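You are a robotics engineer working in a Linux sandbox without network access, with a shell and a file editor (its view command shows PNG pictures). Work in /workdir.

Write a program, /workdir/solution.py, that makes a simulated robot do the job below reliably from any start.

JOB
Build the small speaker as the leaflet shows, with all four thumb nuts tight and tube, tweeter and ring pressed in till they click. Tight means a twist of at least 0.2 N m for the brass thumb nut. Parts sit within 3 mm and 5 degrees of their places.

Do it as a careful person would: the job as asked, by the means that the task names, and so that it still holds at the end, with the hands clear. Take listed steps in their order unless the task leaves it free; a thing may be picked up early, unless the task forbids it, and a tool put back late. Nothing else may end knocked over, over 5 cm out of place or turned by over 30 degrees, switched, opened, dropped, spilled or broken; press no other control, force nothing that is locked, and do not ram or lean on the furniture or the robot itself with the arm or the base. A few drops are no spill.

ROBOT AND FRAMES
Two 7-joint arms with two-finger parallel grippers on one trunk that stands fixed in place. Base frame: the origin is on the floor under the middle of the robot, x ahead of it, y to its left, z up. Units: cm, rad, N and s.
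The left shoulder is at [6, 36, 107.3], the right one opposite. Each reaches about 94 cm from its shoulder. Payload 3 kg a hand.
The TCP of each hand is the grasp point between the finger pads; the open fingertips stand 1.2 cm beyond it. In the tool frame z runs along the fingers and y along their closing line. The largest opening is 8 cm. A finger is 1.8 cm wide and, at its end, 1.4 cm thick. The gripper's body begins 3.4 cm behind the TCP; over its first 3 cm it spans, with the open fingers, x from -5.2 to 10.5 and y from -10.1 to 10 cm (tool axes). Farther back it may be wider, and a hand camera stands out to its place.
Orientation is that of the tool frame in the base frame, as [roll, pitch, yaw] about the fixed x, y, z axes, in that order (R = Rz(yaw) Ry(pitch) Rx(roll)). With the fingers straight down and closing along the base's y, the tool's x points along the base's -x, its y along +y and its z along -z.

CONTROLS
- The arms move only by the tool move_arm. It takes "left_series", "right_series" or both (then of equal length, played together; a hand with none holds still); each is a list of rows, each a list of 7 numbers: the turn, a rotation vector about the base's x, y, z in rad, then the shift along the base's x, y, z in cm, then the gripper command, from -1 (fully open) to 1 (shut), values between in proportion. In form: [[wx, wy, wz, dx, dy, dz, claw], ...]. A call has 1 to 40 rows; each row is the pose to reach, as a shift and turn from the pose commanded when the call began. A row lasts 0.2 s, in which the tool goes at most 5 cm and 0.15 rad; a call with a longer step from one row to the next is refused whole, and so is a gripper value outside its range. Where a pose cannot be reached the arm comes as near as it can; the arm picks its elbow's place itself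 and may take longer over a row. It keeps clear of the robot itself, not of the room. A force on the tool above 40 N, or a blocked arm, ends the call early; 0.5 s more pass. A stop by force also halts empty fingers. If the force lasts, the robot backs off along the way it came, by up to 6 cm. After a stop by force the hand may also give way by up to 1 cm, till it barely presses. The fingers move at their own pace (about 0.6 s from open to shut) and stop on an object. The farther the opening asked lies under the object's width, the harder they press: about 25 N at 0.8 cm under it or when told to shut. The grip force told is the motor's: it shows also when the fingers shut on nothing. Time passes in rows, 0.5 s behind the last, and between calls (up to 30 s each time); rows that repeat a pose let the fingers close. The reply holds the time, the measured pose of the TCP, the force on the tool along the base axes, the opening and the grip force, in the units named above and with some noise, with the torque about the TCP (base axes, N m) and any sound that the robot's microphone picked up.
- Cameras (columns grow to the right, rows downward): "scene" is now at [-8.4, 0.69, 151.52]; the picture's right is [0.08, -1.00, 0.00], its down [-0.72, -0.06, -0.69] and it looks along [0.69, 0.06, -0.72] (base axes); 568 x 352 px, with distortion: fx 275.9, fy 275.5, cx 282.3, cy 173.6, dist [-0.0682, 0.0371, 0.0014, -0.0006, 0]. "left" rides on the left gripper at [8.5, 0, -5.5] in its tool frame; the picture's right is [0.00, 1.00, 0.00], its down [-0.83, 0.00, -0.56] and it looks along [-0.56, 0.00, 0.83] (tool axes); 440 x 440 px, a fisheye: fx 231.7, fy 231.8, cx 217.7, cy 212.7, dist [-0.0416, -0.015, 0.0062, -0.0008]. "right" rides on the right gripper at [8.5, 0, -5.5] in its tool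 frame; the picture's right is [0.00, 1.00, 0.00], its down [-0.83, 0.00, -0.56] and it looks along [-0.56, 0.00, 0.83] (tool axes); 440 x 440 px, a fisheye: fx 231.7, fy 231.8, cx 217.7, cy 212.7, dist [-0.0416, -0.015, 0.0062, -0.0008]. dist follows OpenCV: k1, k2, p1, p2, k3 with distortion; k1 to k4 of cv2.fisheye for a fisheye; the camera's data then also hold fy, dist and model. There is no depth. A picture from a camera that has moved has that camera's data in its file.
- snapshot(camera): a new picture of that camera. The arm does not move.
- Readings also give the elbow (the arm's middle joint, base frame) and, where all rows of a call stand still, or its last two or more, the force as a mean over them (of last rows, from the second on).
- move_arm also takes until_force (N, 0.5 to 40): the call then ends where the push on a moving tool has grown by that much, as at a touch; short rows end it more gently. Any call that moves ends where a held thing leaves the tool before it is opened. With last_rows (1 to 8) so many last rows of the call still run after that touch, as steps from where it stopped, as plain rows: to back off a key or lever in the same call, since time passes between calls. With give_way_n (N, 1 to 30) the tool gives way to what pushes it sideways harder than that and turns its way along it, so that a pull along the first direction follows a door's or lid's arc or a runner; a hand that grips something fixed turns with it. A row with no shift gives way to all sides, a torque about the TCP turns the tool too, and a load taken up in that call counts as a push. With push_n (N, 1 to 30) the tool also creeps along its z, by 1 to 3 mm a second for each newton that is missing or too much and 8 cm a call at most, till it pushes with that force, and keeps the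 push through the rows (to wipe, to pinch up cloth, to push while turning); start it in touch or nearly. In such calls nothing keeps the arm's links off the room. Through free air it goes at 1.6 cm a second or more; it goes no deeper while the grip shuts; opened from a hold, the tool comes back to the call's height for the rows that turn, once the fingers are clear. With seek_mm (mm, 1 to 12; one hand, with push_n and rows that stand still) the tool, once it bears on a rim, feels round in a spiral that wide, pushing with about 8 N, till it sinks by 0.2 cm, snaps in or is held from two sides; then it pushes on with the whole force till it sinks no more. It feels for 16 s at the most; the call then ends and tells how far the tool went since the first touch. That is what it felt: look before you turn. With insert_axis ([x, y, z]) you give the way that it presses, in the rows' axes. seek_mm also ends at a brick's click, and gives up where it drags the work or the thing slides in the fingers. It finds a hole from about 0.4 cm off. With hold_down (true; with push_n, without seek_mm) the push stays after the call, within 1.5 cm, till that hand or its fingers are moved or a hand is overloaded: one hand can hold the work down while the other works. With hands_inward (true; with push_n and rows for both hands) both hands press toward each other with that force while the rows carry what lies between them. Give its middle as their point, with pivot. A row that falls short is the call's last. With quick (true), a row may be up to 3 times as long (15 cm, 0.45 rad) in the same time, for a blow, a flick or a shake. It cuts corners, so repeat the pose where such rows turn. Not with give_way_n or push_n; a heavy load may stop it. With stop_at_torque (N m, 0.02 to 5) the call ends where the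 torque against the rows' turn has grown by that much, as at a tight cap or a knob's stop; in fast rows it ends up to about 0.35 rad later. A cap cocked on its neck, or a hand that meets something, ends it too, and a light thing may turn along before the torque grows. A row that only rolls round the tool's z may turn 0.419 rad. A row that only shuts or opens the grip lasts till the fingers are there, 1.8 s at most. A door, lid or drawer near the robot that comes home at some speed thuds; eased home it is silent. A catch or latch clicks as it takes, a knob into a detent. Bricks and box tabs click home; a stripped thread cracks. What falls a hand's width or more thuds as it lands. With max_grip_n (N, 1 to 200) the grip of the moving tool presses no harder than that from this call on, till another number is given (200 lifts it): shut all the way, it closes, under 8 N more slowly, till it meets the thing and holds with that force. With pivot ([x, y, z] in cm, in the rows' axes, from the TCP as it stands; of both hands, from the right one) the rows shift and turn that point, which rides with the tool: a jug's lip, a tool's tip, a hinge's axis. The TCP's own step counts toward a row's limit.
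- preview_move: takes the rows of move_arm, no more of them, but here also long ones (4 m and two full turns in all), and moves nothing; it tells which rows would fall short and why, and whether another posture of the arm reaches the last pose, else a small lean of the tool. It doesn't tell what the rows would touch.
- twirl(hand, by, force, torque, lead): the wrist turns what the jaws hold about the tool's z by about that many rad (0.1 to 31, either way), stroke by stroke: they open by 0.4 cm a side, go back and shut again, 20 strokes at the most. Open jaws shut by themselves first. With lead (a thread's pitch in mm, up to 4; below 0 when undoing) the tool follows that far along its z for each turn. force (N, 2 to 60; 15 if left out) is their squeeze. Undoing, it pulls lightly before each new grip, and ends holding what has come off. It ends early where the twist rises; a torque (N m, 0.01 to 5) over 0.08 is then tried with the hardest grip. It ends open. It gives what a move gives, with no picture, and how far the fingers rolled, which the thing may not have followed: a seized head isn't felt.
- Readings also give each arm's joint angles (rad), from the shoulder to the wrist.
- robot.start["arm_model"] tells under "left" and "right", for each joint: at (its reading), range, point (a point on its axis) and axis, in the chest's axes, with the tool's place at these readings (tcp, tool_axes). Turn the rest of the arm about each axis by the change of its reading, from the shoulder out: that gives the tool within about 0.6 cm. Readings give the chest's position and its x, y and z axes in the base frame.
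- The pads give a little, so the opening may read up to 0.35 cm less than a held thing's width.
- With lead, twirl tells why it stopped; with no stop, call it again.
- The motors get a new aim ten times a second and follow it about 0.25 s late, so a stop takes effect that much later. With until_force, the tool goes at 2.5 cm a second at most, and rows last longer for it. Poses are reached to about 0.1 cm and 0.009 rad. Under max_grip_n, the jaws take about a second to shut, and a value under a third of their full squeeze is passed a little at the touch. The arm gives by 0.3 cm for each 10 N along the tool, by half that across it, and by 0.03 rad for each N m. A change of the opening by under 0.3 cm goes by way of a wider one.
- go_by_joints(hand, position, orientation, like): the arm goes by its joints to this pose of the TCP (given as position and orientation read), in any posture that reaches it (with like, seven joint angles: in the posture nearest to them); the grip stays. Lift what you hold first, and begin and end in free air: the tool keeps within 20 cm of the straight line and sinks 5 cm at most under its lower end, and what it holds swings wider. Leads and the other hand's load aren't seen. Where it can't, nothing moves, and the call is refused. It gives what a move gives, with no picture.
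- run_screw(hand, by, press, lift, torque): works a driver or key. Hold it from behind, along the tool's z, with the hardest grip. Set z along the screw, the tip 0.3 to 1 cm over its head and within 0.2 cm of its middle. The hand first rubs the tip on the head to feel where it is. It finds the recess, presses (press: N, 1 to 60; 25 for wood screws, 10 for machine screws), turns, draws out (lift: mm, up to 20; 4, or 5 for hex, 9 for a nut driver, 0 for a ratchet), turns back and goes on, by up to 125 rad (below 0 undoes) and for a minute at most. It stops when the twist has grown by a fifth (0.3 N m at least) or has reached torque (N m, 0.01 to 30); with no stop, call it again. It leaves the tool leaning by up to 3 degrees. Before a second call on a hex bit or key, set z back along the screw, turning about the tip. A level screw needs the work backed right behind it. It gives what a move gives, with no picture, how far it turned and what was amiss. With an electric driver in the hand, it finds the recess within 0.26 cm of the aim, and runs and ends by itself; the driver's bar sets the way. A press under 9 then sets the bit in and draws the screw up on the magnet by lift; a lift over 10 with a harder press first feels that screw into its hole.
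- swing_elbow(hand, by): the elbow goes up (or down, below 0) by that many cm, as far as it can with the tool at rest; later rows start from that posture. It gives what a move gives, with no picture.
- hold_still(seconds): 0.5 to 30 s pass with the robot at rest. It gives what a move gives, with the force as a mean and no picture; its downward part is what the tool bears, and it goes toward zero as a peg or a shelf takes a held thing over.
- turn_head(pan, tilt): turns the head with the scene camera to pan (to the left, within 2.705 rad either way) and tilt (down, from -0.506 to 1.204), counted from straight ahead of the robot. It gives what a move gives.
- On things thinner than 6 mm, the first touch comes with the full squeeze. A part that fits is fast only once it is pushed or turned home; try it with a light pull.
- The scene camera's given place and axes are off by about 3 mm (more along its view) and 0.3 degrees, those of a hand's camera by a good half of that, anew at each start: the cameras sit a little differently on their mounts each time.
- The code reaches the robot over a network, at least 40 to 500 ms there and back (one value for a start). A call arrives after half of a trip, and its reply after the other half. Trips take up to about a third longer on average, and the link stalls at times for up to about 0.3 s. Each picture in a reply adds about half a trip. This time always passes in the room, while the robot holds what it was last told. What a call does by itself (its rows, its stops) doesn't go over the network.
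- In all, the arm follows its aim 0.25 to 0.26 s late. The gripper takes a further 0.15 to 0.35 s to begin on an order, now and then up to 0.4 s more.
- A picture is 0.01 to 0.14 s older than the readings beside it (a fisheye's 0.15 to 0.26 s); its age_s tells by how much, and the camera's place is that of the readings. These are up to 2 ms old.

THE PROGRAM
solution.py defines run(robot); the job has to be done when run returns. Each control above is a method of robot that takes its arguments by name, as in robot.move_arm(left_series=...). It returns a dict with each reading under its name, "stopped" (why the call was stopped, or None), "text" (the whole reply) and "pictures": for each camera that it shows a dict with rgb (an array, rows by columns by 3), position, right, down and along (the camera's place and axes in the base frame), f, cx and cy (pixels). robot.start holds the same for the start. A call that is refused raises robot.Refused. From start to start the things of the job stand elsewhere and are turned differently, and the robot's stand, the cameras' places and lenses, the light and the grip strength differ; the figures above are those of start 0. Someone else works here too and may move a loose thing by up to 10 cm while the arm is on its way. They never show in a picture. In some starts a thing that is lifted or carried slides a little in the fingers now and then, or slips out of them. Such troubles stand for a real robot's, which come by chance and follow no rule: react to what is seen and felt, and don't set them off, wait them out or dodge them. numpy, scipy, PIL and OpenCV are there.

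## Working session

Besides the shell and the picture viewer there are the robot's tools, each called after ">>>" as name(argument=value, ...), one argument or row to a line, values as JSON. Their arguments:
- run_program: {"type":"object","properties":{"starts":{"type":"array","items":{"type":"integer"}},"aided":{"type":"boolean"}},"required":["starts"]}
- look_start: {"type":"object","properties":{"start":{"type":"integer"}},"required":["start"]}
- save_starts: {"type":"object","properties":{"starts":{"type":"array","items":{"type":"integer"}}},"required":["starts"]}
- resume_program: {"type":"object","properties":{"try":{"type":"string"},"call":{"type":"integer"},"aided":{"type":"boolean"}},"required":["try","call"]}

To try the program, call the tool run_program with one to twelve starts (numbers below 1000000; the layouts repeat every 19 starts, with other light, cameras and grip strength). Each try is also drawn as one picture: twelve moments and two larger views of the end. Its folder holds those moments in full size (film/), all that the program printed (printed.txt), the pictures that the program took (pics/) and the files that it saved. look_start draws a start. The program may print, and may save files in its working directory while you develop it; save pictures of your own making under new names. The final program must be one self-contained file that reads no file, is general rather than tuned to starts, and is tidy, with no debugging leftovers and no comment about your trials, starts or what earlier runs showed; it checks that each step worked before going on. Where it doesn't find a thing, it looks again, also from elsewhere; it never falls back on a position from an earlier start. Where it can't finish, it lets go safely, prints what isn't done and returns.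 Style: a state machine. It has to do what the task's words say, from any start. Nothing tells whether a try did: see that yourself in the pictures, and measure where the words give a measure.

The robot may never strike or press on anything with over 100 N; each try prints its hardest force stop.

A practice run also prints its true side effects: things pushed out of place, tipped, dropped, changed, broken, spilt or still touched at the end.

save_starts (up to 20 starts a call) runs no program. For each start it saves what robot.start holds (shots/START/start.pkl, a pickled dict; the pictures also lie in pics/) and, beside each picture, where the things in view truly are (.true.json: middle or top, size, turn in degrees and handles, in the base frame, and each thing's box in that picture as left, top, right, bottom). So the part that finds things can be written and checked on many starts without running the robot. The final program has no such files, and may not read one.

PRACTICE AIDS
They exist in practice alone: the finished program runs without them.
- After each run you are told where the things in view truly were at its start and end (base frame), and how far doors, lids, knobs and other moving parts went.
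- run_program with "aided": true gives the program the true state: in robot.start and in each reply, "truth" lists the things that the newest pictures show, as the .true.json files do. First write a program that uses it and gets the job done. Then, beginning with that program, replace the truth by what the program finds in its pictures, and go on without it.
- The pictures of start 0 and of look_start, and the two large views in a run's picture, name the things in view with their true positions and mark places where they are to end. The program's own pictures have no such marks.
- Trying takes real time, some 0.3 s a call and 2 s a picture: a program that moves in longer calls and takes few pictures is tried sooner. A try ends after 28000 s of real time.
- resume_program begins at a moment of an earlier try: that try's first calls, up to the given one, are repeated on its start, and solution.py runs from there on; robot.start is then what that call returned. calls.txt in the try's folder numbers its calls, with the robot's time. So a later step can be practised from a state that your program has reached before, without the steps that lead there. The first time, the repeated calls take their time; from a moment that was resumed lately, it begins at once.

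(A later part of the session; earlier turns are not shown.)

```bash
cd /workdir; cat dev/src/10_geometry.py dev/src/20_solids.py dev/src/30_views.py
```

```text
import itertools
import math

import cv2
import numpy as np

cv2.setNumThreads(1)

# ---------------------------------------------------------------- geometry

EX, EY, UP = np.eye(3)
DOWN = np.diag([-1.0, 1.0, -1.0])
QUARTER = math.pi / 2


def turn(vector):
    return cv2.Rodrigues(np.asarray(vector, float))[0]


def turn_of(matrix):
    return cv2.Rodrigues(np.ascontiguousarray(matrix))[0].ravel()


def norm(v):
    return float(np.linalg.norm(v))


def unit(v):
    return v / (np.linalg.norm(v, axis=-1, keepdims=True) + 1e-12)


def flat(v):
    return np.array([v[0], v[1], 0.0])


def wrap(angle, period=2 * math.pi):
    return (angle + period / 2) % period - period / 2


def swing(a, b):
    """The shortest rotation vector that takes direction a to direction b."""
    axis = np.cross(a, b)
    return unit(axis) * math.atan2(norm(axis), a @ b)


class Pose:
    """A rigid placement: position p (cm) and rotation matrix R."""

    def __init__(self, p=(0, 0, 0), R=None):
        self.p = np.array(p, float)
        self.R = np.eye(3) if R is None else R

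    def __matmul__(self, other):
        return Pose(self.p + self.R @ other.p, self.R @ other.R)

    def __call__(self, points):
        return np.asarray(points, float) @ self.R.T + self.p

    def local(self, points):
        return (np.asarray(points, float) - self.p) @ self.R

    def inverse(self):
        return Pose(-self.p @ self.R, self.R.T)

    def shifted(self, by):
        return Pose(self.p + by, self.R)

    def turned(self, by):
        return Pose(self.p, turn(by) @ self.R)

    def at_height(self, z):
        return Pose([self.p[0], self.p[1], z], self.R)

    def levelled(self):
        return self.turned(swing(self.axis, UP))

    def angle_to(self, other):
        return math.acos(min(1.0, max(-1.0, (np.sum(self.R * other.R) - 1) / 2)))

    def toward(self, other, share):
        return Pose(self.p + (other.p - self.p) * share, turn(turn_of(other.R @ self.R.T) * share) @ self.R)

    @property
    def axis(self):
        return self.R[:, 2]

    @property
    def yaw(self):
        return math.atan2(self.R[1, 0], self.R[0, 0])

    @property
    def tilt(self):
        return math.acos(min(1.0, max(-1.0, self.R[2, 2])))


def standing(p, yaw=0.0):
    return Pose(p, turn(UP * yaw))


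# ---------------------------------------------------------------- shapes of the things

(AIR, WOOD, STEEL, WHITE, BLACK, BLUE, RED, TEAL, BRASS, ORANGE, GREY, OCHRE, YELLOW, COPPER,
 FELT, PINE) = range(16)


def block(stuff, half_x, half_y, z0, z1, x=0.0, y=0.0):
    return 0, stuff, x, y, z0, z1, half_x, half_y


def cone(stuff, r0, r1, z0, z1, x=0.0, y=0.0):
    return 1, stuff, x, y, z0, z1, r0, r1


def curve(stuff, r0, r1, z0, z1):
    """A cone that stands for a rounded surface: its rims are no edges."""
    return 2, stuff, 0.0, 0.0, z0, z1, r0, r1


def rod(stuff, r, z0, z1, x=0.0, y=0.0):
    return cone(stuff, r, r, z0, z1, x, y)


class Solid:
    """A body of upright blocks and cones. Later shapes override earlier ones; AIR cuts away."""

    def __init__(self, *shapes, step=0.25):
        self.shapes = shapes
        self.step = step
        kind, stuff, self.x, self.y, self.z0, self.z1, self.a, self.b = np.array(shapes, float).T
        self.round = kind > 0
        self.stuff = np.append(AIR, stuff).astype(int)
        self.slope = (self.b - self.a) / (self.z1 - self.z0)
        full = stuff != AIR
        wide = np.maximum(self.a, self.b)
        half = np.c_[np.where(self.round, wide, self.a), np.where(self.round, wide, self.b)]
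        self.low = np.c_[np.c_[self.x, self.y] - half, self.z0][full].min(0)
        self.high = np.c_[np.c_[self.x, self.y] + half, self.z1][full].max(0)
        self.middle = (self.low + self.high) / 2
        self.radius = norm(self.high - self.middle)
        self._creases = None

    def shape_at(self, points):
        """Number (from 1) of the last shape that holds each point."""
        x, y, z = (points[..., i, None] for i in range(3))
        x, y = x - self.x, y - self.y
        inside = np.where(self.round, np.hypot(x, y) < self.a + self.slope * (z - self.z0),
                          (abs(x) < self.a) & (abs(y) < self.b)) & (z >= self.z0) & (z < self.z1)
        return (inside * np.arange(1, len(self.x) + 1, dtype=np.uint8)).max(-1)

    def stuff_at(self, points):
        return self.stuff[self.shape_at(points)]

    def cast(self, eye, rays):
        """Depth and stuff of the first hit of each ray (inf and AIR for a miss)."""
        dx, dy, dz = (np.where(abs(c) < 1e-9, 1e-9, c)[:, None] for c in rays.T)
        ox, oy = eye[0] - self.x, eye[1] - self.y

        def slab(low, high, d):
            return np.minimum(low / d, high / d), np.maximum(low / d, high / d)

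        x0, x1 = slab(-self.a - ox, self.a - ox, dx)
        y0, y1 = slab(-self.b - oy, self.b - oy, dy)
        z0, z1 = slab(self.z0 - eye[2], self.z1 - eye[2], dz)
        r, dr = self.a + self.slope * (eye[2] - self.z0), self.slope * dz
        qa = dx * dx + dy * dy - dr * dr
        qb = ox * dx + oy * dy - r * dr
        root = np.sqrt(np.maximum(qb * qb - qa * (ox * ox + oy * oy - r * r), 0))
        c0, c1 = slab(-qb - root, -qb + root, qa)
        c0, c1 = (np.where(qa > 0, c0, np.where(dr > 0, c1, -1e9)),
                  np.where(qa > 0, c1, np.where(dr > 0, 1e9, c0)))
        enter = np.maximum(z0, np.where(self.round, c0, np.maximum(x0, y0)))
        leave = np.minimum(z1, np.where(self.round, c1, np.minimum(x1, y1)))
        marks = np.c_[enter, leave].astype(np.float32) + 1e-3
        found = np.zeros(marks.shape, np.uint8)
        for k, stuff in enumerate(self.stuff[1:]):
            found[(marks > enter[:, k, None]) & (marks < leave[:, k, None])] = stuff
        marks[(found == AIR) | (marks < 0)] = np.inf
        first = (np.arange(len(rays)), marks.argmin(1))
        return marks[first], np.where(np.isfinite(marks[first]), found[first], AIR)

    def _spaced(self, length, least=2):
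        n = max(least, round(length / self.step))
        return (np.arange(n) + 0.5) / n

    @property
    def creases(self):
        """Points on the sharp edges, with their tangents and the directions toward the air."""
        if self._creases is None:
            points, tangents = [], []
            for kind, _, x, y, z0, z1, a, b in self.shapes:
                if kind:
                    for r, z in ((a, z0), (b, z1)) if kind == 1 else ():
                        t = self._spaced(2 * math.pi * r, 12) * 2 * math.pi
                        points.append(np.c_[x + r * np.cos(t), y + r * np.sin(t), z + 0 * t])
                        tangents.append(np.c_[-np.sin(t), np.cos(t), 0 * t])
                    continue
                half = np.array([a, b, (z1 - z0) / 2])
                for k, s, t in itertools.product(range(3), (-1, 1), (-1, 1)):
                    run = self._spaced(2 * half[k]) * 2 - 1
                    points.append(np.roll(np.c_[run, s + 0 * run, t + 0 * run], k, 1) * half + [x, y, (z0 + z1) / 2])
                    tangents.append(np.tile(np.eye(3)[k], (len(run), 1)))
            points, tangents = np.vstack(points), np.vstack(tangents)
            once = np.unique(points.round(3), axis=0, return_index=True)[1]
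            points, tangents = points[once], tangents[once]
            u = unit(np.cross(tangents, np.where(abs(tangents[:, 2:]) > 0.5, EX, UP)))
            t = (np.arange(24)[:, None, None] + 0.5) * math.pi / 12
            around = np.cos(t) * u + np.sin(t) * np.cross(tangents, u)
            stuff = self.stuff_at(points + 0.01 * around)
            air = stuff == AIR
            mixed = stuff.max(0) != np.where(air, 99, stuff).min(0)
            sharp = (air.sum(0) > 0) & (air.sum(0) < 24) & (mixed | (abs(air.sum(0) - 12) > 2))
            self._creases = points[sharp], tangents[sharp], unit((around * air[..., None]).sum(0))[sharp]
        return self._creases

    def outlines(self, eye):
        """As creases, with the lines added where the cones' sides turn away from the eye."""
        parts = [self.creases]
        for (kind, stuff, x, y, z0, z1, a, b), slope in zip(self.shapes, self.slope):
            share = (a + slope * (eye[2] - z0)) / (math.hypot(eye[0] - x, eye[1] - y) + 1e-9)
            if not kind or stuff == AIR or abs(share) >= 1:
                continue
            run = self._spaced(z1 - z0, 1)[:, None]
            for side in (-1, 1):
                t = math.atan2(eye[1] - y, eye[0] - x) + side * math.acos(share)
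                out = np.array([math.cos(t), math.sin(t), 0])
                line = (b - a) * out + (z1 - z0) * UP
                parts.append(([x, y, z0] + a * out + run * line, 0 * run + line / norm(line), 0 * run + out))
        return [np.vstack(column) for column in zip(*parts)]


STUD_X, BAY_Y, PEG_Y = 4.1, 8.5, 2.4
TUBE_X, TWEETER_X = -2.9, 2.37
FLOOR, RIM, STUD_TOP = 1.2, 8.0, 11.0
STUDS = [(x * STUD_X, y * BAY_Y) for y in (1, -1) for x in (1, -1)]

CABINET = Solid(
    block(WOOD, 6.25, 14, 0, RIM), block(AIR, 5.05, 12.8, FLOOR, RIM),
    *[block(WOOD, 0.875, 1.0, FLOOR, RIM, math.copysign(4.175, x), y) for x, y in STUDS],
    *[rod(STEEL, 0.3, RIM, STUD_TOP, x, y) for x, y in STUDS],
    *[rod(BLACK, 0.5, FLOOR, 1.6, 0, y) for y in (PEG_Y, -PEG_Y)],
    *[rod(STEEL, 0.2, 1.6, 2.3, 0, y) for y in (PEG_Y, -PEG_Y)], step=0.6)
MAT = Solid(
    block(FELT, 17.6, 38.0, -0.8, 0), *[block(WOOD, 5.65, 0.5, 0, 0.7, -10.2, y) for y in (4.2, -4.2)],
    *[block(WOOD, 0.35, 2.0, 0, 0.7, x, y) for x in (5.15, 11.45) for y in (32.5, -32.5)], step=1.2)
BAFFLE = Solid(
    block(WHITE, 6.25, 14, 0, 0.9), rod(AIR, 1.52, 0, 0.9, TWEETER_X), rod(AIR, 1.33, 0, 0.9, TUBE_X),
    *[rod(AIR, 2.37, 0, 0.9, 0, y) for y in (BAY_Y, -BAY_Y)],
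    *[rod(AIR, 0.35, 0, 0.9, x, y) for x, y in STUDS], step=0.4)
BOARD = Solid(
    block(OCHRE, 2.9, 3.0, 0, 0.14), *[rod(AIR, 0.24, 0, 0.14, 0, y) for y in (PEG_Y, -PEG_Y)],
    *[block(YELLOW, 0.45, 1.25, 0.14, 0.96, x) for x in (2.2, -2.2)],
    rod(BLACK, 1.3, 0.14, 0.3), rod(COPPER, 1.2, 0.3, 1.7), rod(BLACK, 1.3, 1.7, 1.83))
PAD = Solid(block(BLUE, 2.85, 2.35, 0, 2.42), step=0.3)
GASKET = Solid(
    block(RED, 5.2, 2.89, 0, 0.25), rod(AIR, 2.39, 0, 0.25), *[rod(AIR, 0.36, 0, 0.25, x) for x in (STUD_X, -STUD_X)],
    step=0.3)
WOOFER = Solid(
    rod(STEEL, 2.0, 0, 1.8), curve(BLACK, 1.7, 2.25, 1.8, 3.4), block(BLACK, 5.2, 2.9, 3.4, 4.2),
    curve(BLACK, 2.55, 2.3, 4.2, 4.42), curve(TEAL, 0.8, 2.08, 3.0, 4.2), cone(AIR, 0.7, 2.03, 3.15, 4.2),
    curve(AIR, 2.03, 2.25, 4.2, 4.42), curve(BLACK, 0.7, 0.3, 3.15, 3.5),
    *[rod(AIR, 0.36, 3.4, 4.2, x) for x in (STUD_X, -STUD_X)], step=0.3)
NUT = Solid(rod(BRASS, 0.75, 0, 0.35), rod(BRASS, 1.2, 0.35, 1.38), rod(AIR, 0.3, 0, 1.38), step=0.15)
TUBE = Solid(
    rod(GREY, 1.27, 0, 3.6), rod(GREY, 1.79, 3.6, 4.47), rod(AIR, 1.02, 0, 3.8), curve(AIR, 1.02, 1.5, 3.8, 4.47),
    step=0.2)
TWEETER = Solid(
    rod(STEEL, 1.45, 0, 1.6), rod(BLACK, 2.3, 1.6, 2.45), rod(BLACK, 1.22, 2.45, 3.15),
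    cone(STEEL, 1.03, 0.99, 3.15, 3.21), curve(STEEL, 0.99, 0.7, 3.21, 3.52), curve(STEEL, 0.7, 0.1, 3.52, 3.7),
    step=0.2)
RING = Solid(rod(ORANGE, 2.24, 0, 1.28), rod(AIR, 1.32, 0, 0.65), curve(AIR, 1.32, 2.15, 0.65, 1.28), step=0.2)


def hand_blocks(gap):
    """The hand at this opening as blocks in the tool frame: fingers first, then body, camera and wrist."""
    finger = [(0.9, 0.0, 1.4, -0.7, 1.2), (1.0, 0.7, 1.95, -1.5, -0.7), (1.05, 1.2, 2.5, -2.3, -1.5),
              (1.05, 0.8, 2.6, -3.4, -2.3)]
    return [block(BLACK, hx, (y1 - y0) / 2, z0, z1, 0, side * (gap + y0 + y1) / 2)
            for hx, y0, y1, z0, z1 in finger for side in (1, -1)] + [
        block(WHITE, 1.7, 10.1, -4.0, -3.4), block(WHITE, 2.7, 10.2, -10.0, -3.9),
        block(BLACK, 1.4, 1.8, -8.3, -4.5, -3.8), block(BLACK, 1.7, 1.5, -8.6, -4.9, 9.3),
        block(BLACK, 2.7, 0.8, -10.0, -7.0, 5.3), block(WHITE, 5.0, 5.0, -24.0, -10.0)]


# ---------------------------------------------------------------- pictures

CAMERA_PITCH = math.atan2(8.5, 12.5)
CAMERA_MOUNT = Pose([8.5, 0, -5.5], turn(-EY * CAMERA_PITCH) @ turn(UP * math.pi / 2))

VIVID = (BLUE, RED, TEAL, BRASS, ORANGE, OCHRE, YELLOW)
# Mean and spread of each stuff's tones (see View.raw_tones).
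TONES = {
    WOOD: ((4.6, 0.195, 0.355), (0.45, 0.03, 0.045)), STEEL: ((4.85, 0.01, 0.03), (0.35, 0.035, 0.06)),
    WHITE: ((5.2, 0.02, 0.06), (0.22, 0.02, 0.025)), BLACK: ((3.78, 0.0, 0.0), (0.19, 0.035, 0.04)),
    BLUE: ((4.25, -0.18, -0.15), (0.3, 0.035, 0.035)), RED: ((4.52, 0.77, 0.25), (0.25, 0.07, 0.045)),
    TEAL: ((4.34, -0.27, -0.04), (0.28, 0.045, 0.03)), BRASS: ((4.66, 0.255, 0.95), (0.35, 0.045, 0.17)),
    ORANGE: ((4.8, 0.44, 0.85), (0.28, 0.05, 0.2)), GREY: ((4.2, -0.01, 0.0), (0.42, 0.03, 0.045)),
    OCHRE: ((4.55, 0.24, 0.65), (0.3, 0.03, 0.09)), YELLOW: ((4.85, 0.19, 1.08), (0.28, 0.03, 0.17)),
    COPPER: ((4.1, 0.66, 0.95), (0.25, 0.12, 0.25)), FELT: ((4.38, -0.015, -0.01), (0.22, 0.022, 0.022)),
    PINE: ((4.8, 0.145, 0.315), (0.28, 0.025, 0.035)),
}


def sample(image, pixels, smooth=cv2.INTER_LINEAR):
    """The image's values at an array of (column, row) places."""
    places = pixels.reshape(-1, 2).astype(np.float32)
    padded = np.resize(places, (len(places) // 1024 + 1, 1024, 2)) if len(places) else np.zeros((1, 1, 2), np.float32)
    values = cv2.remap(image, padded, None, smooth)
    return values.reshape(-1, *image.shape[2:])[:len(places)].reshape(*pixels.shape[:-1], *image.shape[2:])


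def look_up(layers, layer, pixels):
    rows, columns = layers.shape[1:]
    places = (pixels + 0.5).astype(np.int32)
    return layers[layer, places[..., 1].clip(0, rows - 1), places[..., 0].clip(0, columns - 1)]


class Camera:
    """What has been learnt of one camera: how it sits on its mount, and its colour cast."""

    def __init__(self):
        self.seat = Pose()
        self.white = np.zeros(3)
        self.masks = {}


class View:
    """One picture with its geometry."""

    def __init__(self, picture, camera, gap=None):
        self.camera = camera
        self.rgb = np.asarray(picture["rgb"], np.uint8)
        u, _, vt = np.linalg.svd(np.array([picture["right"], picture["down"], picture["along"]], float).T)
        self.told = Pose(picture["position"], u @ vt)
        self.tool = self.told @ CAMERA_MOUNT.inverse()
        self.focus = np.array([picture["f"], picture.get("fy", picture["f"])], float)
        self.centre = np.array([picture["cx"], picture["cy"]], float)
        self.k = np.append(np.array(picture.get("dist", []), float), np.zeros(5))
        self.fisheye = picture.get("model") == "fisheye"
        self.free = self._free_pixels(gap)
        self._slopes = None
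        self._odds = None
        self._gaps = None

    @property
    def pose(self):
        return self.told @ self.camera.seat

    def _distort(self, q):
        k = self.k
        if self.fisheye:
            r = np.hypot(q[..., 0], q[..., 1]) + 1e-12
            t = np.minimum(np.arctan2(r, q[..., 2]), 1.5)
            s = t * t
            return q[..., :2] * (t * (1 + s * (k[0] + s * (k[1] + s * (k[2] + s * k[3])))) / r)[..., None]
        x, y = (np.clip(q[..., i] / np.maximum(q[..., 2], 1e-3), -2, 2) for i in (0, 1))
        s = x * x + y * y
        g = 1 + s * (k[0] + s * (k[1] + s * k[4]))
        return np.stack([x * g + 2 * k[2] * x * y + k[3] * (s + 2 * x * x),
                         y * g + k[2] * (s + 2 * y * y) + 2 * k[3] * x * y], -1)

    def project(self, points):
        return self._distort(self.pose.local(points)) * self.focus + self.centre

    def _own_rays(self, pixels):
        goal = (np.asarray(pixels, float) - self.centre) / self.focus
        m = goal.copy()
        for _ in range(7):
            t = np.linalg.norm(m, axis=-1, keepdims=True) + 1e-12
            q = np.concatenate([m * np.sin(t) / t, np.cos(t)] if self.fisheye else [m, 1 + 0 * t], -1)
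            m += goal - self._distort(q)
        return unit(q)

    def rays(self, pixels):
        return self._own_rays(pixels) @ self.pose.R.T

    def _free_pixels(self, gap):
        """1 where the picture shows the room, 0 on the robot's own hand and outside the lens."""
        key = None if gap is None else round(gap * 5)
        if key not in self.camera.masks:
            rows, columns = self.rgb.shape[:2]
            free = np.zeros((rows, columns), np.uint8)
            free[3:-3, 3:-3] = 1
            if gap is not None:
                pixels = np.stack(np.meshgrid(np.arange(0.5, columns, 2), np.arange(0.5, rows, 2)), -1)
                rays = self._own_rays(pixels).reshape(-1, 3)
                depth, _ = Solid(*hand_blocks(gap)[:10]).cast(CAMERA_MOUNT.p, rays @ CAMERA_MOUNT.R.T)
                clear = (np.isinf(depth) & (rays[:, 2] > 0.5)).reshape(pixels.shape[:2]).astype(np.uint8)
                free &= cv2.erode(cv2.resize(clear, (columns, rows)), np.ones((11, 11), np.uint8))
            self.camera.masks[key] = free
        return self.camera.masks[key]

    def shows(self, points, others=()):
        """Which of the points are in the picture and not hidden by the other (solid, pose) pairs."""
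        seen = sample(self.free, self.project(points), cv2.INTER_NEAREST) > 0
        eye = self.pose.p
        far = np.linalg.norm(points - eye, axis=1)
        rays = (points - eye) / far[:, None]
        for solid, pose in others:
            middle = pose(solid.middle) - eye
            along = np.clip(rays @ middle, 0, far)
            near = seen & (np.linalg.norm(rays * along[:, None] - middle, axis=1) < solid.radius)
            if near.any():
                seen[near] = solid.cast(pose.local(eye), rays[near] @ pose.R)[0] > far[near] - 0.3
        return seen

    @property
    def slopes(self):
        """Gradients of linear light along the columns and the rows, and the light itself."""
        if self._slopes is None:
            light = cv2.GaussianBlur((self.rgb.astype(np.float32) / 255) ** 2.2, (0, 0), 0.6)
            light = cv2.transform(light, np.array([[0.35, 0.5, 0.15], [1, -1, 0], [0.5, 0.5, -1]]))
            self._slopes = [cv2.Scharr(light, cv2.CV_32F, *order, scale=1 / 32) for order in ((1, 0), (0, 1))]
            self._slopes.append(light[..., 0] + 0.01)
        return self._slopes

    def raw_tones(self):
        """Log brightness, red over green, and green over blue."""
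        r, g, b = cv2.split(np.log(cv2.GaussianBlur(self.rgb.astype(np.float32), (0, 0), 0.7) + 12))
        return cv2.merge([(r + g) / 2, r - g, g - b])

    @property
    def odds(self):
        """For each stuff and pixel, how far the colour speaks for it against the background: -100 to 100."""
        if self._odds is None:
            tones = cv2.split(self.raw_tones() - self.camera.white.astype(np.float32))

            def likeness(stuff):
                mean, spread = TONES[stuff]
                return -3 * np.log1p(sum(((t - m) / s) ** 2 for t, m, s in zip(tones, mean, spread)) / 5)

            rest = np.maximum.reduce([likeness(stuff) for stuff in (FELT, PINE, WOOD, WHITE)])
            self._odds = np.zeros((len(TONES) + 1, *self.free.shape), np.int8)
            for stuff in TONES:
                self._odds[stuff] = np.clip(likeness(stuff) - np.maximum(rest, -4.5) + 0.5, -2, 2) * 50 * self.free
        return self._odds

    @property
    def gaps(self):
        """For each of eight directions and each pixel, the distance to the nearest such edge, in quarter pixels."""
        if self._gaps is None:
            gx, gy, light = self.slopes
            gain = (3000 / light ** 0.75)[..., None]
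            edges = cv2.Canny((gx * gain).astype(np.int16), (gy * gain).astype(np.int16), 55, 90, L2gradient=True) > 0
            doubled = np.arctan2(2 * (gx * gy).sum(2), (gx * gx - gy * gy).sum(2))
            self._gaps = np.zeros((8, *edges.shape), np.uint8)
            for k in range(8):
                chosen = edges & (np.cos(doubled - k * math.pi / 4) > 0.72)
                far = cv2.distanceTransform((~chosen).astype(np.uint8), cv2.DIST_L2, 3)
                self._gaps[k] = np.where(self.free, np.minimum(far * 4, 254), 255)
        return self._gaps
```

```bash
cd /workdir; cat dev/src/40_fit.py dev/src/50_search.py; cat dev/wrap.py dev/rec.py dev/ed.py dev/cut.sh
```

```text
# ---------------------------------------------------------------- fitting shapes to pictures

EDGE_BIAS = 0.25  # pixels by which an edge seems to lie toward its bright side


class Trace:
    """The visible edges of a solid in one view, and the picture's edges found across them."""

    def __init__(self, view, solid, pose, others=()):
        self.view = view
        eye = pose.local(view.pose.p)
        points, tangents, outs = solid.outlines(eye)
        probes = points + 0.015 * outs - eye
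        far = np.linalg.norm(probes, axis=1)
        keep = solid.cast(eye, probes / far[:, None])[0] > far - 0.01
        self.possible = int(keep.sum())
        keep[keep] = view.shows(pose(points[keep]), others)
        self.points, tangents = pose(points[keep]), tangents[keep] @ pose.R.T
        places = view.project(self.points + np.vstack([np.zeros(3), 0.01 * np.eye(3)])[:, None])
        self.pixels = places[0]
        rates = (places[1:] - self.pixels) * 100
        self.along = unit(np.einsum("nk,knu->nu", tangents, rates))
        self.across = self.along[:, ::-1] * [1, -1]
        self.rate = np.einsum("nu,knu->nk", self.across, rates)
        aside = unit(self.rate) @ pose.R * 1.5 / (np.linalg.norm(self.rate, axis=1, keepdims=True) + 1e-6)
        depth, stuff = solid.cast(eye, unit(np.vstack([points[keep] - aside, points[keep] + aside]) - eye))
        depth, self.sides = np.minimum(depth, 1e3).reshape(2, -1), stuff.reshape(2, -1)
        plain = np.where(abs(depth[0] - depth[1]) > 0.5, 0.6, 0.35) * np.where(self.sides[0] == BLACK, 0.4, 1.0)
        self.weight = np.where(self.sides[0] != self.sides[1], 1.0, plain)

    def measure(self, reach):
        """Look so many pixels to both sides; note the place and the worth of every edge found."""
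        steps = np.arange(-reach - 0.5, reach + 0.6, 0.5)
        places = self.pixels[:, None] + steps[:, None] * self.across[:, None]
        gx, gy, light = (sample(g, places, cv2.INTER_CUBIC) for g in self.view.slopes)
        nx, ny = self.across[:, 0, None, None], self.across[:, 1, None, None]
        across = gx * nx + gy * ny
        power, stray = np.linalg.norm(across, axis=2), np.linalg.norm(gx * ny - gy * nx, axis=2)[:, 1:-1]
        a, b, c = power[:, :-2], power[:, 1:-1], power[:, 2:]
        light = light[:, 1:-1].clip(0.01)
        clean = np.maximum(b * b - 3 * stray * stray, 0) * 900 / light ** 1.5
        self.worth = ((b > a) & (b >= c)) * clean / (clean + 1.0)
        self.offset = steps[1:-1] + np.clip(0.25 * (c - a) / np.maximum(2 * b - a - c, 1e-6), -0.3, 0.3)
        for stuff, other, side in ((*self.sides, -1), (*self.sides[::-1], 1)):
            beside = places[:, 1:-1] + side * 2 * self.across[:, None]
            odds = look_up(self.view.odds, np.where(stuff == AIR, other, stuff)[:, None], beside) / 100
            sense = np.where(stuff == AIR, -1.0 * np.isin(other, VIVID), np.isin(stuff, VIVID + (BLACK,)))
            self.worth *= np.clip(1 + 0.8 * sense[:, None] * odds, 0, 1)
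        self.light = across[:, 1:-1, 0] / light
        self.offset -= EDGE_BIAS * np.tanh(5 * self.light)
        return self

    def match(self, moved, spread):
        """For edges that have moved so far: where the picture wants them, and how surely."""
        near = self.worth * np.exp(-0.5 * ((self.offset - moved[:, None]) / spread) ** 2)
        total = near.sum(1)
        return (near * self.offset).sum(1) / (total + 1e-9), self.weight * total / (total + 0.25)

    def support(self, spread=0.8):
        return (self.worth * np.exp(-0.5 * (self.offset / spread) ** 2)).max(1)

    def jacobian(self, about):
        return np.c_[self.rate, np.cross(self.points - about, self.rate)]


def stiffness(shift, rotation, axes=np.eye(3)):
    """The weight of a belief about a pose, from its spreads along and about the given axes."""
    frame = np.kron(np.eye(2), axes)
    spreads = np.append(np.broadcast_to(shift, 3), np.broadcast_to(rotation, 3))
    return frame @ np.diag(spreads ** -2.0) @ frame.T


LOOSE = stiffness(1.0, 0.4)
LEVEL = stiffness(1.0, (0.001, 0.001, 0.4))


def fit(solid, pose, views, others=(), belief=LOOSE, prior=None, reaches=(5, 2.5, 2)):
    """Move the solid till its edges lie on those of the pictures, held to the prior by the belief."""
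    prior = prior or pose
    for reach in reaches:
        traces = [Trace(view, solid, pose, others).measure(reach + 1) for view in views]
        middle = pose(solid.middle)
        jacobians = [trace.jacobian(middle) for trace in traces]
        back = np.append(prior(solid.middle) - middle, turn_of(prior.R @ pose.R.T))
        step = np.zeros(6)
        for spread in np.geomspace(reach * 0.5, max(0.6, reach * 0.2), 6):
            normal, side = belief.copy(), belief @ back
            for trace, jacobian in zip(traces, jacobians):
                wanted, sure = trace.match(jacobian @ step, spread)
                weighted = jacobian.T * (sure / (0.6 + spread ** 2))
                normal += weighted @ jacobian
                side += weighted @ wanted
            step = np.linalg.solve(normal, side)
        R = turn(step[3:]) @ pose.R
        pose = Pose(middle + step[:3] - R @ solid.middle, R)
    return pose


def edge_support(solid, pose, views, others=()):
    """The share of the solid's visible edges that the pictures confirm."""
    traces = [Trace(view, solid, pose, others).measure(2) for view in views]
    return sum(t.weight @ t.support() for t in traces) / (sum(t.weight.sum() for t in traces) + 3)


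def calibrate(camera, views, bodies):
    """Find the camera's seat together with the poses of the level (solid, pose) pairs that its views show."""
    bodies = list(bodies)
    size = 6 + 6 * len(bodies)
    for reach in (7, 4, 2.5, 2):
        rows = []
        for view, (k, (solid, pose)) in itertools.product(views, enumerate(bodies)):
            trace = Trace(view, solid, pose, bodies[:k] + bodies[k + 1:]).measure(reach + 1)
            jacobian = np.zeros((len(trace.points), size))
            jacobian[:, :6] = -trace.jacobian(view.pose.p) @ np.kron(np.eye(2), view.pose.R)
            jacobian[:, 6 * k + 6:6 * k + 12] = trace.jacobian(pose.p)
            rows.append((trace, jacobian))
        belief = np.kron(np.eye(len(bodies) + 1), LEVEL)
        belief[:6, :6] = stiffness(0.15, 0.003)
        back = np.concatenate([-camera.seat.p, -turn_of(camera.seat.R)]
                              + [np.append(np.zeros(3), swing(pose.axis, UP)) for _, pose in bodies])
        step = np.zeros(size)
        for spread in np.geomspace(reach * 0.5, max(0.6, reach * 0.2), 6):
            normal, side = belief.copy(), belief @ back
            for trace, jacobian in rows:
                wanted, sure = trace.match(jacobian @ step, spread)
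                weighted = jacobian.T * (sure / (0.6 + spread ** 2))
                normal += weighted @ jacobian
                side += weighted @ wanted
            step = np.linalg.solve(normal, side)
        steps = step.reshape(-1, 2, 3)
        camera.seat = camera.seat @ Pose(steps[0, 0], turn(steps[0, 1]))
        bodies = [(solid, pose.shifted(shift).turned(by)) for (solid, pose), (shift, by) in zip(bodies, steps[1:])]
    return [pose for _, pose in bodies]


def balance(camera, views, baffle):
    """Learn the camera's colour cast from the white baffle."""
    spots = baffle([(x, y, 0.9) for x in (-5, -2, 2, 5) for y in (-12.5, -5, -3, 3, 5, 12.5)])
    tones = np.vstack([sample(view.raw_tones(), view.project(spots))[view.shows(spots)] for view in views])
    if len(tones) > 10:
        camera.white = (np.median(tones, 0) - TONES[WHITE][0]) * [0.5, 1, 1]


# ---------------------------------------------------------------- finding things

class Kind:
    """A kind of part: its shape, its telling colour, how it is gripped and how it can lie."""

    def __init__(self, name, solid, colour, width, grip_z, lies=None, entry=0.0, period=math.pi):
        self.name = name
        self.solid = solid
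        self.colour = colour
        self.width = width
        self.grip = Pose(UP * grip_z, DOWN)
        self.entry = entry
        self.period = period
        self.round = lies is None
        spins = [turn(UP * a) for a in np.radians(np.arange(0, 360, 30 if self.round else 15))]
        self.upright = spins[:1 if self.round else round(12 * period / math.pi)]
        if self.round:
            lies = [EY * math.radians(a) for a in (22, 44, 66, 88, 112, 145)]
        self.fallen = [spin @ turn(lie) for lie in lies for spin in spins]
        if colour not in (RED, BLUE, WHITE):
            self.fallen += [spin @ turn(EY * math.pi) for spin in self.upright]


def face_points(view, solid, pose, others, count):
    """Evenly spread points of the solid that the view shows, their stuffs, and the area that each stands for."""
    eye = pose.local(view.pose.p)
    ahead = unit(solid.middle - eye)
    u = unit(np.cross(ahead, EX if abs(ahead[0]) < 0.8 else EY))
    axes = np.array([u, np.cross(ahead, u)])
    corners = np.array(list(itertools.product(*zip(solid.low, solid.high)))) - eye
    spread = corners @ axes.T / np.maximum(corners @ ahead, 1.0)[:, None]
    low, size = spread.min(0), np.ptp(spread, axis=0)
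    run = (np.arange(count) + 0.5) / count
    rays = unit(ahead + (low + size * np.stack(np.meshgrid(run, run), -1).reshape(-1, 2)) @ axes)
    depth, stuff = solid.cast(eye, rays)
    hit = stuff != AIR
    points = pose(eye + rays[hit] * depth[hit, None])
    seen = view.shows(points, others)
    return points[seen], stuff[hit][seen], size.prod() * (norm(solid.middle - eye) / count) ** 2, int(hit.sum())


class Sighting:
    """How well the pictures bear out a solid at a pose."""

    def __init__(self, solid, pose, views, others=()):
        self.pose = pose
        self.middle = pose(solid.middle)
        self.score = self.shown = 0.0
        edges, colours = np.array([0, 3.0]), np.array([0, 3.0])
        for view in views:
            points, stuff, area, whole = face_points(view, solid, pose, others, 36)
            if not len(points):
                continue
            odds = look_up(view.odds, stuff, view.project(points)) / 100
            trace = Trace(view, solid, pose, others).measure(2)
            good, weight = trace.weight @ trace.support(), trace.weight.sum()
            self.score += area * odds.sum() + 1.5 * solid.step * (good - 0.35 * weight)
            self.shown += len(points) / whole
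            edges += good, weight
            colours += (odds > -0.2).sum(), len(odds)
        self.edges, self.colour = edges[0] / edges[1], colours[0] / colours[1]
        vivid = np.isin(solid.stuff, VIVID).any()
        self.fair = self.edges > (0.27 if vivid else 0.38) and self.colour > 0.68 and self.shown > 0.4
        self.good = self.edges > 0.55 and self.colour > 0.82 and self.shown > 0.6


def slide(solid, pose, views, others, shifts, grain):
    """The best of the given shifts of a pose, with a rough score."""
    total = np.zeros(len(shifts))
    middle = pose(solid.middle)
    for view in views:
        points, stuff, area, _ = face_points(view, solid, pose, others, 13)
        if not len(points):
            continue
        moves = (view.project(middle + shifts) - view.project(middle))[:, None].astype(np.float32)
        total += look_up(view.odds, stuff, view.project(points).astype(np.float32) + moves).sum(1) * area / 100
        trace = Trace(view, solid, pose, others)
        every = len(trace.points) // 70 + 1
        across = trace.across[::every]
        bins = np.round(np.arctan2(across[:, 1], across[:, 0]) * 8 / math.pi).astype(int) % 8
        spread = max(1.0, 0.6 * grain * view.focus[0] / norm(middle - view.pose.p))
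        worth = np.append(np.exp(-0.5 * (np.arange(255) / 4 / spread) ** 2) - 0.45, 0)
        gaps = look_up(view.gaps, bins, trace.pixels[::every].astype(np.float32) + moves)
        total += worth[gaps] @ trace.weight[::every] * 1.5 * solid.step * every
    return total.max(), pose.shifted(shifts[total.argmax()])


def resting(solid, R, spot):
    """The pose in which the solid, turned by R, has its middle over the spot and its lowest point level with it."""
    middle = R @ solid.middle
    return Pose(spot - [middle[0], middle[1], (solid.creases[0] @ R[2]).min()], R)


def best_pose(solid, turns, spot, views, others=(), radius=1.5, heights=(-0.5, 0.2), keep=4, belief=LOOSE, grain=0.3):
    """Try the solid in all these turns about a spot; the best sighting after fitting."""
    run = np.arange(-round(radius / grain), round(radius / grain) + 1) * grain
    shifts = np.array([s for s in itertools.product(run, run, heights) if math.hypot(s[0], s[1]) < radius + grain / 2])
    rough = sorted((slide(solid, resting(solid, R, spot), views, others, shifts, grain) for R in turns),
                   key=lambda found: -found[0])
    return max((Sighting(solid, fit(solid, pose, views, others, belief, reaches=(8, 5, 3, 2)), views, others)
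                for _, pose in rough[:keep]), key=lambda sighting: sighting.score)


def sweep(solid, pose, views, others=()):
    """The best sighting of a large, level body that may have been pushed some way from this pose."""
    turns = [pose.R @ turn(UP * a) for a in (-0.15, 0, 0.15)]
    spots = [pose.p + [x, y, 0] for x, y in itertools.product(range(-12, 13, 4), repeat=2) if math.hypot(x, y) < 13]
    return max((best_pose(solid, turns, spot, views, others, 2.8, (0,), 1, LEVEL, 0.7) for spot in spots),
               key=lambda sighting: sighting.score)


def identify(kind, spot, views, others=(), thorough=True):
    """How a part of this kind lies about the spot: upright, else in any way."""
    best = best_pose(kind.solid, kind.upright, spot, views, others, radius=1.8, keep=2)
    if thorough or not best.good:
        if best.colour > 0.6:
            spot = np.append(best.middle[:2], spot[2])
        other = best_pose(kind.solid, kind.upright + kind.fallen, spot, views, others, keep=6)
        if other.score > best.score + (0.03 * abs(best.score) if other.pose.tilt > 2.4 else 0):
            best = other
    return best


def blobs(kind, views, grid, open_ground, others=()):
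    """The points of a grid on the open ground where the pictures hint at this kind; best first."""
    solid = kind.solid
    size = (solid.high[0] + solid.high[1]) / 2
    points = grid.reshape(-1, 3) + UP * 0.7 * solid.high[2]
    total, count = np.zeros((len(points), 2)), np.full((len(points), 1), 0.3)
    for view in views:
        far = np.linalg.norm(points - view.pose.p, axis=1)
        seen = open_ground.ravel() & (far < 45)
        seen[seen] = view.shows(points[seen], others)
        pixels = view.project(points[seen])
        least = -60 if kind.colour == GREY else 0
        match = {stuff: look_up(view.odds, stuff, pixels) > least for stuff in set(solid.stuff) - {AIR}}
        hints = np.c_[np.any(list(match.values()), 0), match[kind.colour]].astype(float)
        if kind.colour not in VIVID:
            near = 4 * size * view.focus[0] / far[seen]
            hints[:, 1] *= (sum(look_up(view.gaps, k, pixels) < near for k in range(8)) / 8) ** 4
        total[seen] += hints
        count[seen] += 1
    shares = (total / count).reshape(*grid.shape[:2], 2)
    blur = 0.7 * size / norm(flat(grid[1, 0] - grid[0, 0]))
    heat = np.sqrt(cv2.GaussianBlur(shares, (0, 0), blur, borderType=cv2.BORDER_CONSTANT).prod(2))
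    peaks = (heat >= cv2.dilate(heat, np.ones((5, 5), np.uint8))) & (heat > 0.12)
    return list(grid[peaks][np.argsort(-heat[peaks])])


KINDS = {kind.name: kind for kind in (
    Kind("baffle", BAFFLE, WHITE, 2.05, 1.35, [EX * 0.3, EY * 0.15], entry=3.0, period=2 * math.pi),
    Kind("gasket", GASKET, RED, 5.8, 1.1, [EX * 0.5, EY * 0.3, EY * 0.8], entry=2.1),
    Kind("pad", PAD, BLUE, 4.8, 2.9, [EX * QUARTER, EY * QUARTER, EX * 0.6, EY * 0.6], entry=7.4),
    Kind("woofer", WOOFER, BLACK, 5.8, 4.6, [EX * 1.31, EY * 0.82], entry=3.4),
    Kind("ring", RING, ORANGE, 4.5, 1.5, entry=1.25),
    Kind("board", BOARD, OCHRE, 2.6, 2.2, [EX * 0.8, EY * 0.8, EX * 2.35, EY * 2.6], entry=6.4),
    Kind("tweeter", TWEETER, BLACK, 4.6, 3.05, entry=1.6),
    Kind("nut", NUT, BRASS, 2.45, 1.7, entry=1.2),
    Kind("tube", TUBE, GREY, 3.6, 5.05, entry=3.6),
)}
KINDS["baffle"].grip = standing([-5.24, 0, 0], QUARTER) @ KINDS["baffle"].grip




# ================================================================ development wrapper (not in the final file)
import pickle as _pickle, time as _time, traceback as _tb, builtins as _bi, resource as _res
np.set_printoptions(precision=2, suppress=True, linewidth=200)
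_LOG = [None]
def log(*a):
    _bi.print(*a, file=_LOG[0], flush=True)
def print(*a):
    log('PRINT', *a)
    if not hasattr(_bi, '_quiet') or str(a[0]).startswith(('The sp', 'Not done')): _bi.print(str(a[0])[:40] if hasattr(_bi, '_quiet') else a[0])
def _pr(p): return None if p is None else (p.p, p.R)
def _ps(p): return '%s yaw%.0f tilt%.1f' % (p.p, math.degrees(p.yaw), math.degrees(p.tilt))
class _Proxy:
    def __init__(s, robot): s.r = robot; s.start = {k: v for k, v in robot.start.items() if k != 'truth'}; s.Refused = robot.Refused; s.n = 0; s.pic = 0; s.job = None; s.rec = open('rec.pkl', 'wb'); s.truth = []; s.state = ''
    def dump(s):
        j = s.job; b = j.bench
        return dict(state=s.state, mat=_pr(b.mat), cabinet=_pr(b.cabinet), done=[t.done for t in b.steps], parts=[(p.kind.name, _pr(p.pose)) for p in b.parts], part=b.parts.index(j.part) if j.part in b.parts else None,
                    arm=j.arm.side, arms={a.side: dict(seat=_pr(a.camera.seat), white=a.camera.white, gap=a.gap, pose=_pr(a.pose), held=_pr(a.held) if a.load else None) for a in j.arms})
    def __getattr__(s, name):
        def f(**k):
            a = s.job.arm
            d = ' '.join('%s[%d]%s' % (x[0], len(v), np.array(v[-1])) if 'series' in x else '%s=%s' % (x, v) for x, v in k.items())
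            try: r = getattr(s.r, name)(**k)
            except s.Refused as e: log('   REFUSED', name, d, e); raise
            s.n += 1
            for side in s.job.arms:
                if side.side + '_series' in k: a = side
            T = r.pop('truth', None)
            if r.get('pictures'):
                s.pic += 1; s.truth = T or []
                c, p = next(iter(r['pictures'].items()))
                _pickle.dump(dict(n=s.n, pic=s.pic, cam=c, png=cv2.imencode('.png', np.asarray(p['rgb'], np.uint8))[1], picture={x: v for x, v in p.items() if x != 'rgb'}, truth=T, **s.dump()), s.rec); s.rec.flush()
                log('   %d pic %d %s' % (s.n, s.pic, c))
            elif a.side + '_position' in r:
                g = lambda x: np.array(r[a.side + '_' + x])
                log('   %d t%.0f %s %s -> %s F%s T%.2f gap%.2f/%.0f j7 %.2f %s %s' % (s.n, r['t'], name[:5], d, g('position'), g('force'), g('ft_torque')[2], g('finger_gap'), g('gripper_force'), g('joint angles')[6], 'STOP ' + r['stopped'] if r['stopped'] else '', 'HEARD %s' % r['heard'] if 'heard' in r else ''),
                    '|'.join(l for l in r['text'].split('\n') if l and not l.startswith(('left', 'right', 't:', 'chest', 'head', 'truth', 'stopped', 'heard')))[:300])
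            return r
        return f
def _true(px, name, point):
    n = 'crossover' if name == 'board' else name
    c = [t for t in px.truth if n in t['name'].split()]
    return min(c, key=lambda t: norm(point - t['centre'])) if c else None
def _cmp(px, name, solid, pose):
    m = pose(solid.middle); t = _true(px, name, m)
    return '%s %s' % (name, _ps(pose)) + (' ERR %s tilt %s dyaw %.0f' % (m - t['centre'], t['tilt'], wrap(math.degrees(pose.yaw) - t['yaw'] - 90, 180)) if t else '')
def run(robot):
    _LOG[0] = open('log.txt', 'w'); px = _Proxy(robot); job = px.job = Job(px); depth = [0]
    def spy(name):
        inner = getattr(job, name)
        def f(*a, **k):
            if not depth[0]:
                px.state = name; log('== %s [%s] t%.0f cpu%.0f' % (name, job.step.title if job.step else '', job.readings['t'], _time.process_time()))
            depth[0] += 1
            try: r = inner(*a, **k)
            finally: depth[0] -= 1
            if name == 'sight_part': log('      sight', r, _cmp(px, job.part.kind.name, job.part.kind.solid, job.part.pose) if job.part.pose else '')
            if name == 'sight_load' and job.arm.load: log('      load', _cmp(px, job.arm.load.kind.name, job.arm.load.kind.solid, job.arm.pose @ job.arm.held), 'held', job.arm.held.p, job.arm.held.axis)
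            if name in ('sight_cabinet', 'calibrate_camera'): log('      cab', r, _cmp(px, 'cabinet', CABINET, job.bench.cabinet))
            if name == 'plan_grasp' and r: log('      grasp', r.arm.side, r.pose.p, 'lean,yaw', *np.round(np.append(*r.arm.lean_and_yaw(r.pose))[[0, 1, 3]], 2), 'open %.1f direct %s cost %.2f' % (r.opening, r.direct, r.cost), job.part.kind.name, *([] if r.ready else ['SHIFT', r.shift, 'BLOCK', [b.kind.name for b in r.blockers]]))
            if name in ('survey', 'search'):
                for p in job.bench.parts: log('      part', p.kind.name, p.pose and _ps(p.pose))

            return r
        setattr(job, name, f)
    for name in [n for n, v in vars(Job).items() if callable(v) and n not in ('run', '__init__', 'begin_step')]: spy(name)
    try: job.run()
    except Exception: print(_tb.format_exc()[-900:])
    print('t %.0f calls %d pics %d cpu %.0f mem %.0f' % (job.readings['t'], px.n, px.pic, _time.process_time(), _res.getrusage(0).ru_maxrss / 1e3))
"""Load what wrap.py recorded: R=records(folder); job,view=restore(R,pic)"""
from lib import *
def records(d):
    R={}
    with open(d+'/rec.pkl','rb') as f:
        while True:
            try: r=pickle.load(f); R[r['pic']]=r
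            except Exception: return R
def P_(x): return None if x is None else Pose(*x)
class _Rob: start={}
def restore(R,pic):
    r=R[pic]; j=Job(_Rob()); b=j.bench; b.mat=P_(r['mat']); b.cabinet=P_(r['cabinet'])
    for s,d in zip(b.steps,r['done']): s.done=d
    b.parts=[]
    for n,p in r['parts']: q=Part(KINDS[n]); q.pose=P_(p); b.parts.append(q)
    j.part=None if r['part'] is None else b.parts[r['part']]; j.step=next((s for s in b.steps if not s.done),None)
    for a in j.arms:
        d=r['arms'][a.side]; a.camera.seat=P_(d['seat']); a.camera.white=d['white']; P=P_(d['pose']); Rm=P.R
        j.readings.update({a.side+'_position':P.p,a.side+'_orientation':[math.atan2(Rm[2,1],Rm[2,2]),-math.asin(Rm[2,0]),P.yaw],a.side+'_finger_gap':d['gap']})
        if d['held']: a.held=P_(d['held']); a.load=j.part
        if a.side==r['arm']: j.arm=a
    return j
def view(R,pic,j):
    r=R[pic]; p=dict(r['picture'],rgb=cv2.imdecode(r['png'],1))
    if r['cam']=='scene': return View(p,Camera())
    return View(p,[a for a in j.arms if a.side==r['cam']][0].camera,r['arms'][r['cam']]['gap'])
def truth(R,pic,name): return [t for t in R[pic]['truth'] or [] if name in t['name'].split()]
import glob
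def sub(a,b,n=1):
    hit=[f for f in glob.glob('/workdir/dev/src/*.py') if a in open(f).read()]
    assert len(hit)>=1,('NOT FOUND',a[:70])
    tot=sum(open(f).read().count(a) for f in hit); assert n==0 or tot==n,('COUNT',tot,a[:70])
    for f in hit: s=open(f).read().replace(a,b); open(f,'w').write(s)
def span(a,z,b):
    hit=[f for f in glob.glob('/workdir/dev/src/*.py') if a in open(f).read()]
    assert len(hit)==1,('FILES',hit,a[:70]); s=open(hit[0]).read(); assert s.count(a)==1,('MANY',a[:70])
    i=s.index(a); j=s.index(z,i+len(a)) if z else len(s); open(hit[0],'w').write(s[:i]+b+s[j:])
#!/bin/bash
# cut.sh run start 'regex' n [skip]
awk "/$3/{c++} c>${5:-0}" /workdir/runs/$1_start$2/log.txt | head -$4 | sed -E 's/ +/ /g; s/\[ /[/g; s/move_ //; s/the force on the tool changed by as much as was asked/force/; s/until_force/uf/; s/-?0\. /0 /g; s/ T-?0\.0[0-4]//' | cut -c1-${W:-190}
```

```bash
cd /workdir; grep -E "^== |PRINT" runs/021_start4/log.txt | awk '{printf "%s ", $0; print ""}' | sed -E 's/== //' | awk 'BEGIN{ORS=" | "} {print}' | sed -E 's/ cpu[0-9]+//g' | sed -E 's/\[(left |right )?(front |rear )?([a-z]+)\]/\3/g' | cut -c1-5000; echo; tail -1 runs/021_start4/log.txt; grep -h -o "the commanded pose now[^|]*" runs/021_*/log.txt | sed -E 's/[-0-9.]+/N/g' | sort | uniq -c | sort -rn | head -5
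```

```text
find_bench [] t0  | survey [] t6  | choose [] t81  | locate board t81  | pick board t108  | carry board t118  | insert board t125  | check board t131  | choose board t140  | locate pad t140  | pick pad t151  | carry pad t159  | lay_in pad t166  | check pad t170  | choose pad t178  | locate pad t178  | pick pad t192  | carry pad t200  | lay_in pad t206  | check pad t210  | PRINT right pad: the part does not sit in its place  | recover pad t218  | choose pad t221  | locate pad t221  | check pad t230  | PRINT right pad: the part does not sit in its place  | recover pad t240  | choose pad t242  | locate pad t242  | check pad t251  | choose pad t260  | locate baffle t260  | pick baffle t275  | carry baffle t282  | insert baffle t288  | PRINT baffle: the part does not go down into its place  | recover baffle t299  | carry baffle t300  | insert baffle t308  | check baffle t321  | choose baffle t324  | locate gasket t324  | pick gasket t337  | carry gasket t345  | insert gasket t350  | check gasket t356  | choose gasket t359  | locate gasket t359  | pick gasket t372  | carry gasket t380  | insert gasket t386  | check gasket t390  | choose gasket t393  | slide_cabinet woofer t393  | choose woofer t410  | locate woofer t410  | pick woofer t420  | carry woofer t428  | insert woofer t434  | check woofer t445  | choose woofer t448  | slide_cabinet woofer t448  | choose woofer t466  | slide_cabinet woofer t466  | choose woofer t478  | locate woofer t478  | pick woofer t490  | carry woofer t498  | insert woofer t504  | check woofer t510  | choose woofer t513  | locate nut t513  | pick nut t522  | carry nut t529  | start_nut nut t541  | spin_nut nut t559  | tighten nut t622  | check nut t656  | choose nut t659  | locate nut t659  | pick nut t671  | set_down nut t679  | choose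 nut t691  | locate nut t691  | pick nut t699  | carry nut t706  | start_nut nut t716  | spin_nut nut t732  | tighten nut t795  | check nut t1000  | choose nut t1003  | locate nut t1003  | pick nut t1024  | carry nut t1032  | start_nut nut t1040  | spin_nut nut t1056  | tighten nut t1122  | check nut t1374  | choose nut t1377  | locate nut t1377  | pick nut t1395  | set_down nut t1404  | choose nut t1413  | locate nut t1413  | pick nut t1422  | carry nut t1430  | start_nut nut t1436  | spin_nut nut t1459  | tighten nut t1520  | check nut t1652  | choose nut t1655  | locate tube t1655  | pick tube t1665  | carry tube t1673  | insert tube t1679  | press tube t1685  | check tube t1686  | choose tube t1693  | slide_cabinet tweeter t1693  | choose tweeter t1710  | locate tweeter t1710  | pick tweeter t1722  | carry tweeter t1729  | insert tweeter t1736  | press tweeter t1740  | check tweeter t1749  | choose tweeter t1752  | locate ring t1752  | pick ring t1766  | carry ring t1773  | insert ring t1780  | press ring t1783  | check ring t1792  | choose ring t1795  | finish [] t1795  | PRINT The speaker is built.  | PRINT t 1801 calls 542 pics 111 cpu 82 mem 202  | 

PRINT t 1801 calls 542 pics 111 cpu 82 mem 202
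     59 the commanded pose now lies on the row's line, as far along as the tool got  
      3 the commanded pose now lies on the row's line, as far along as the tool got HEARD snap 
```

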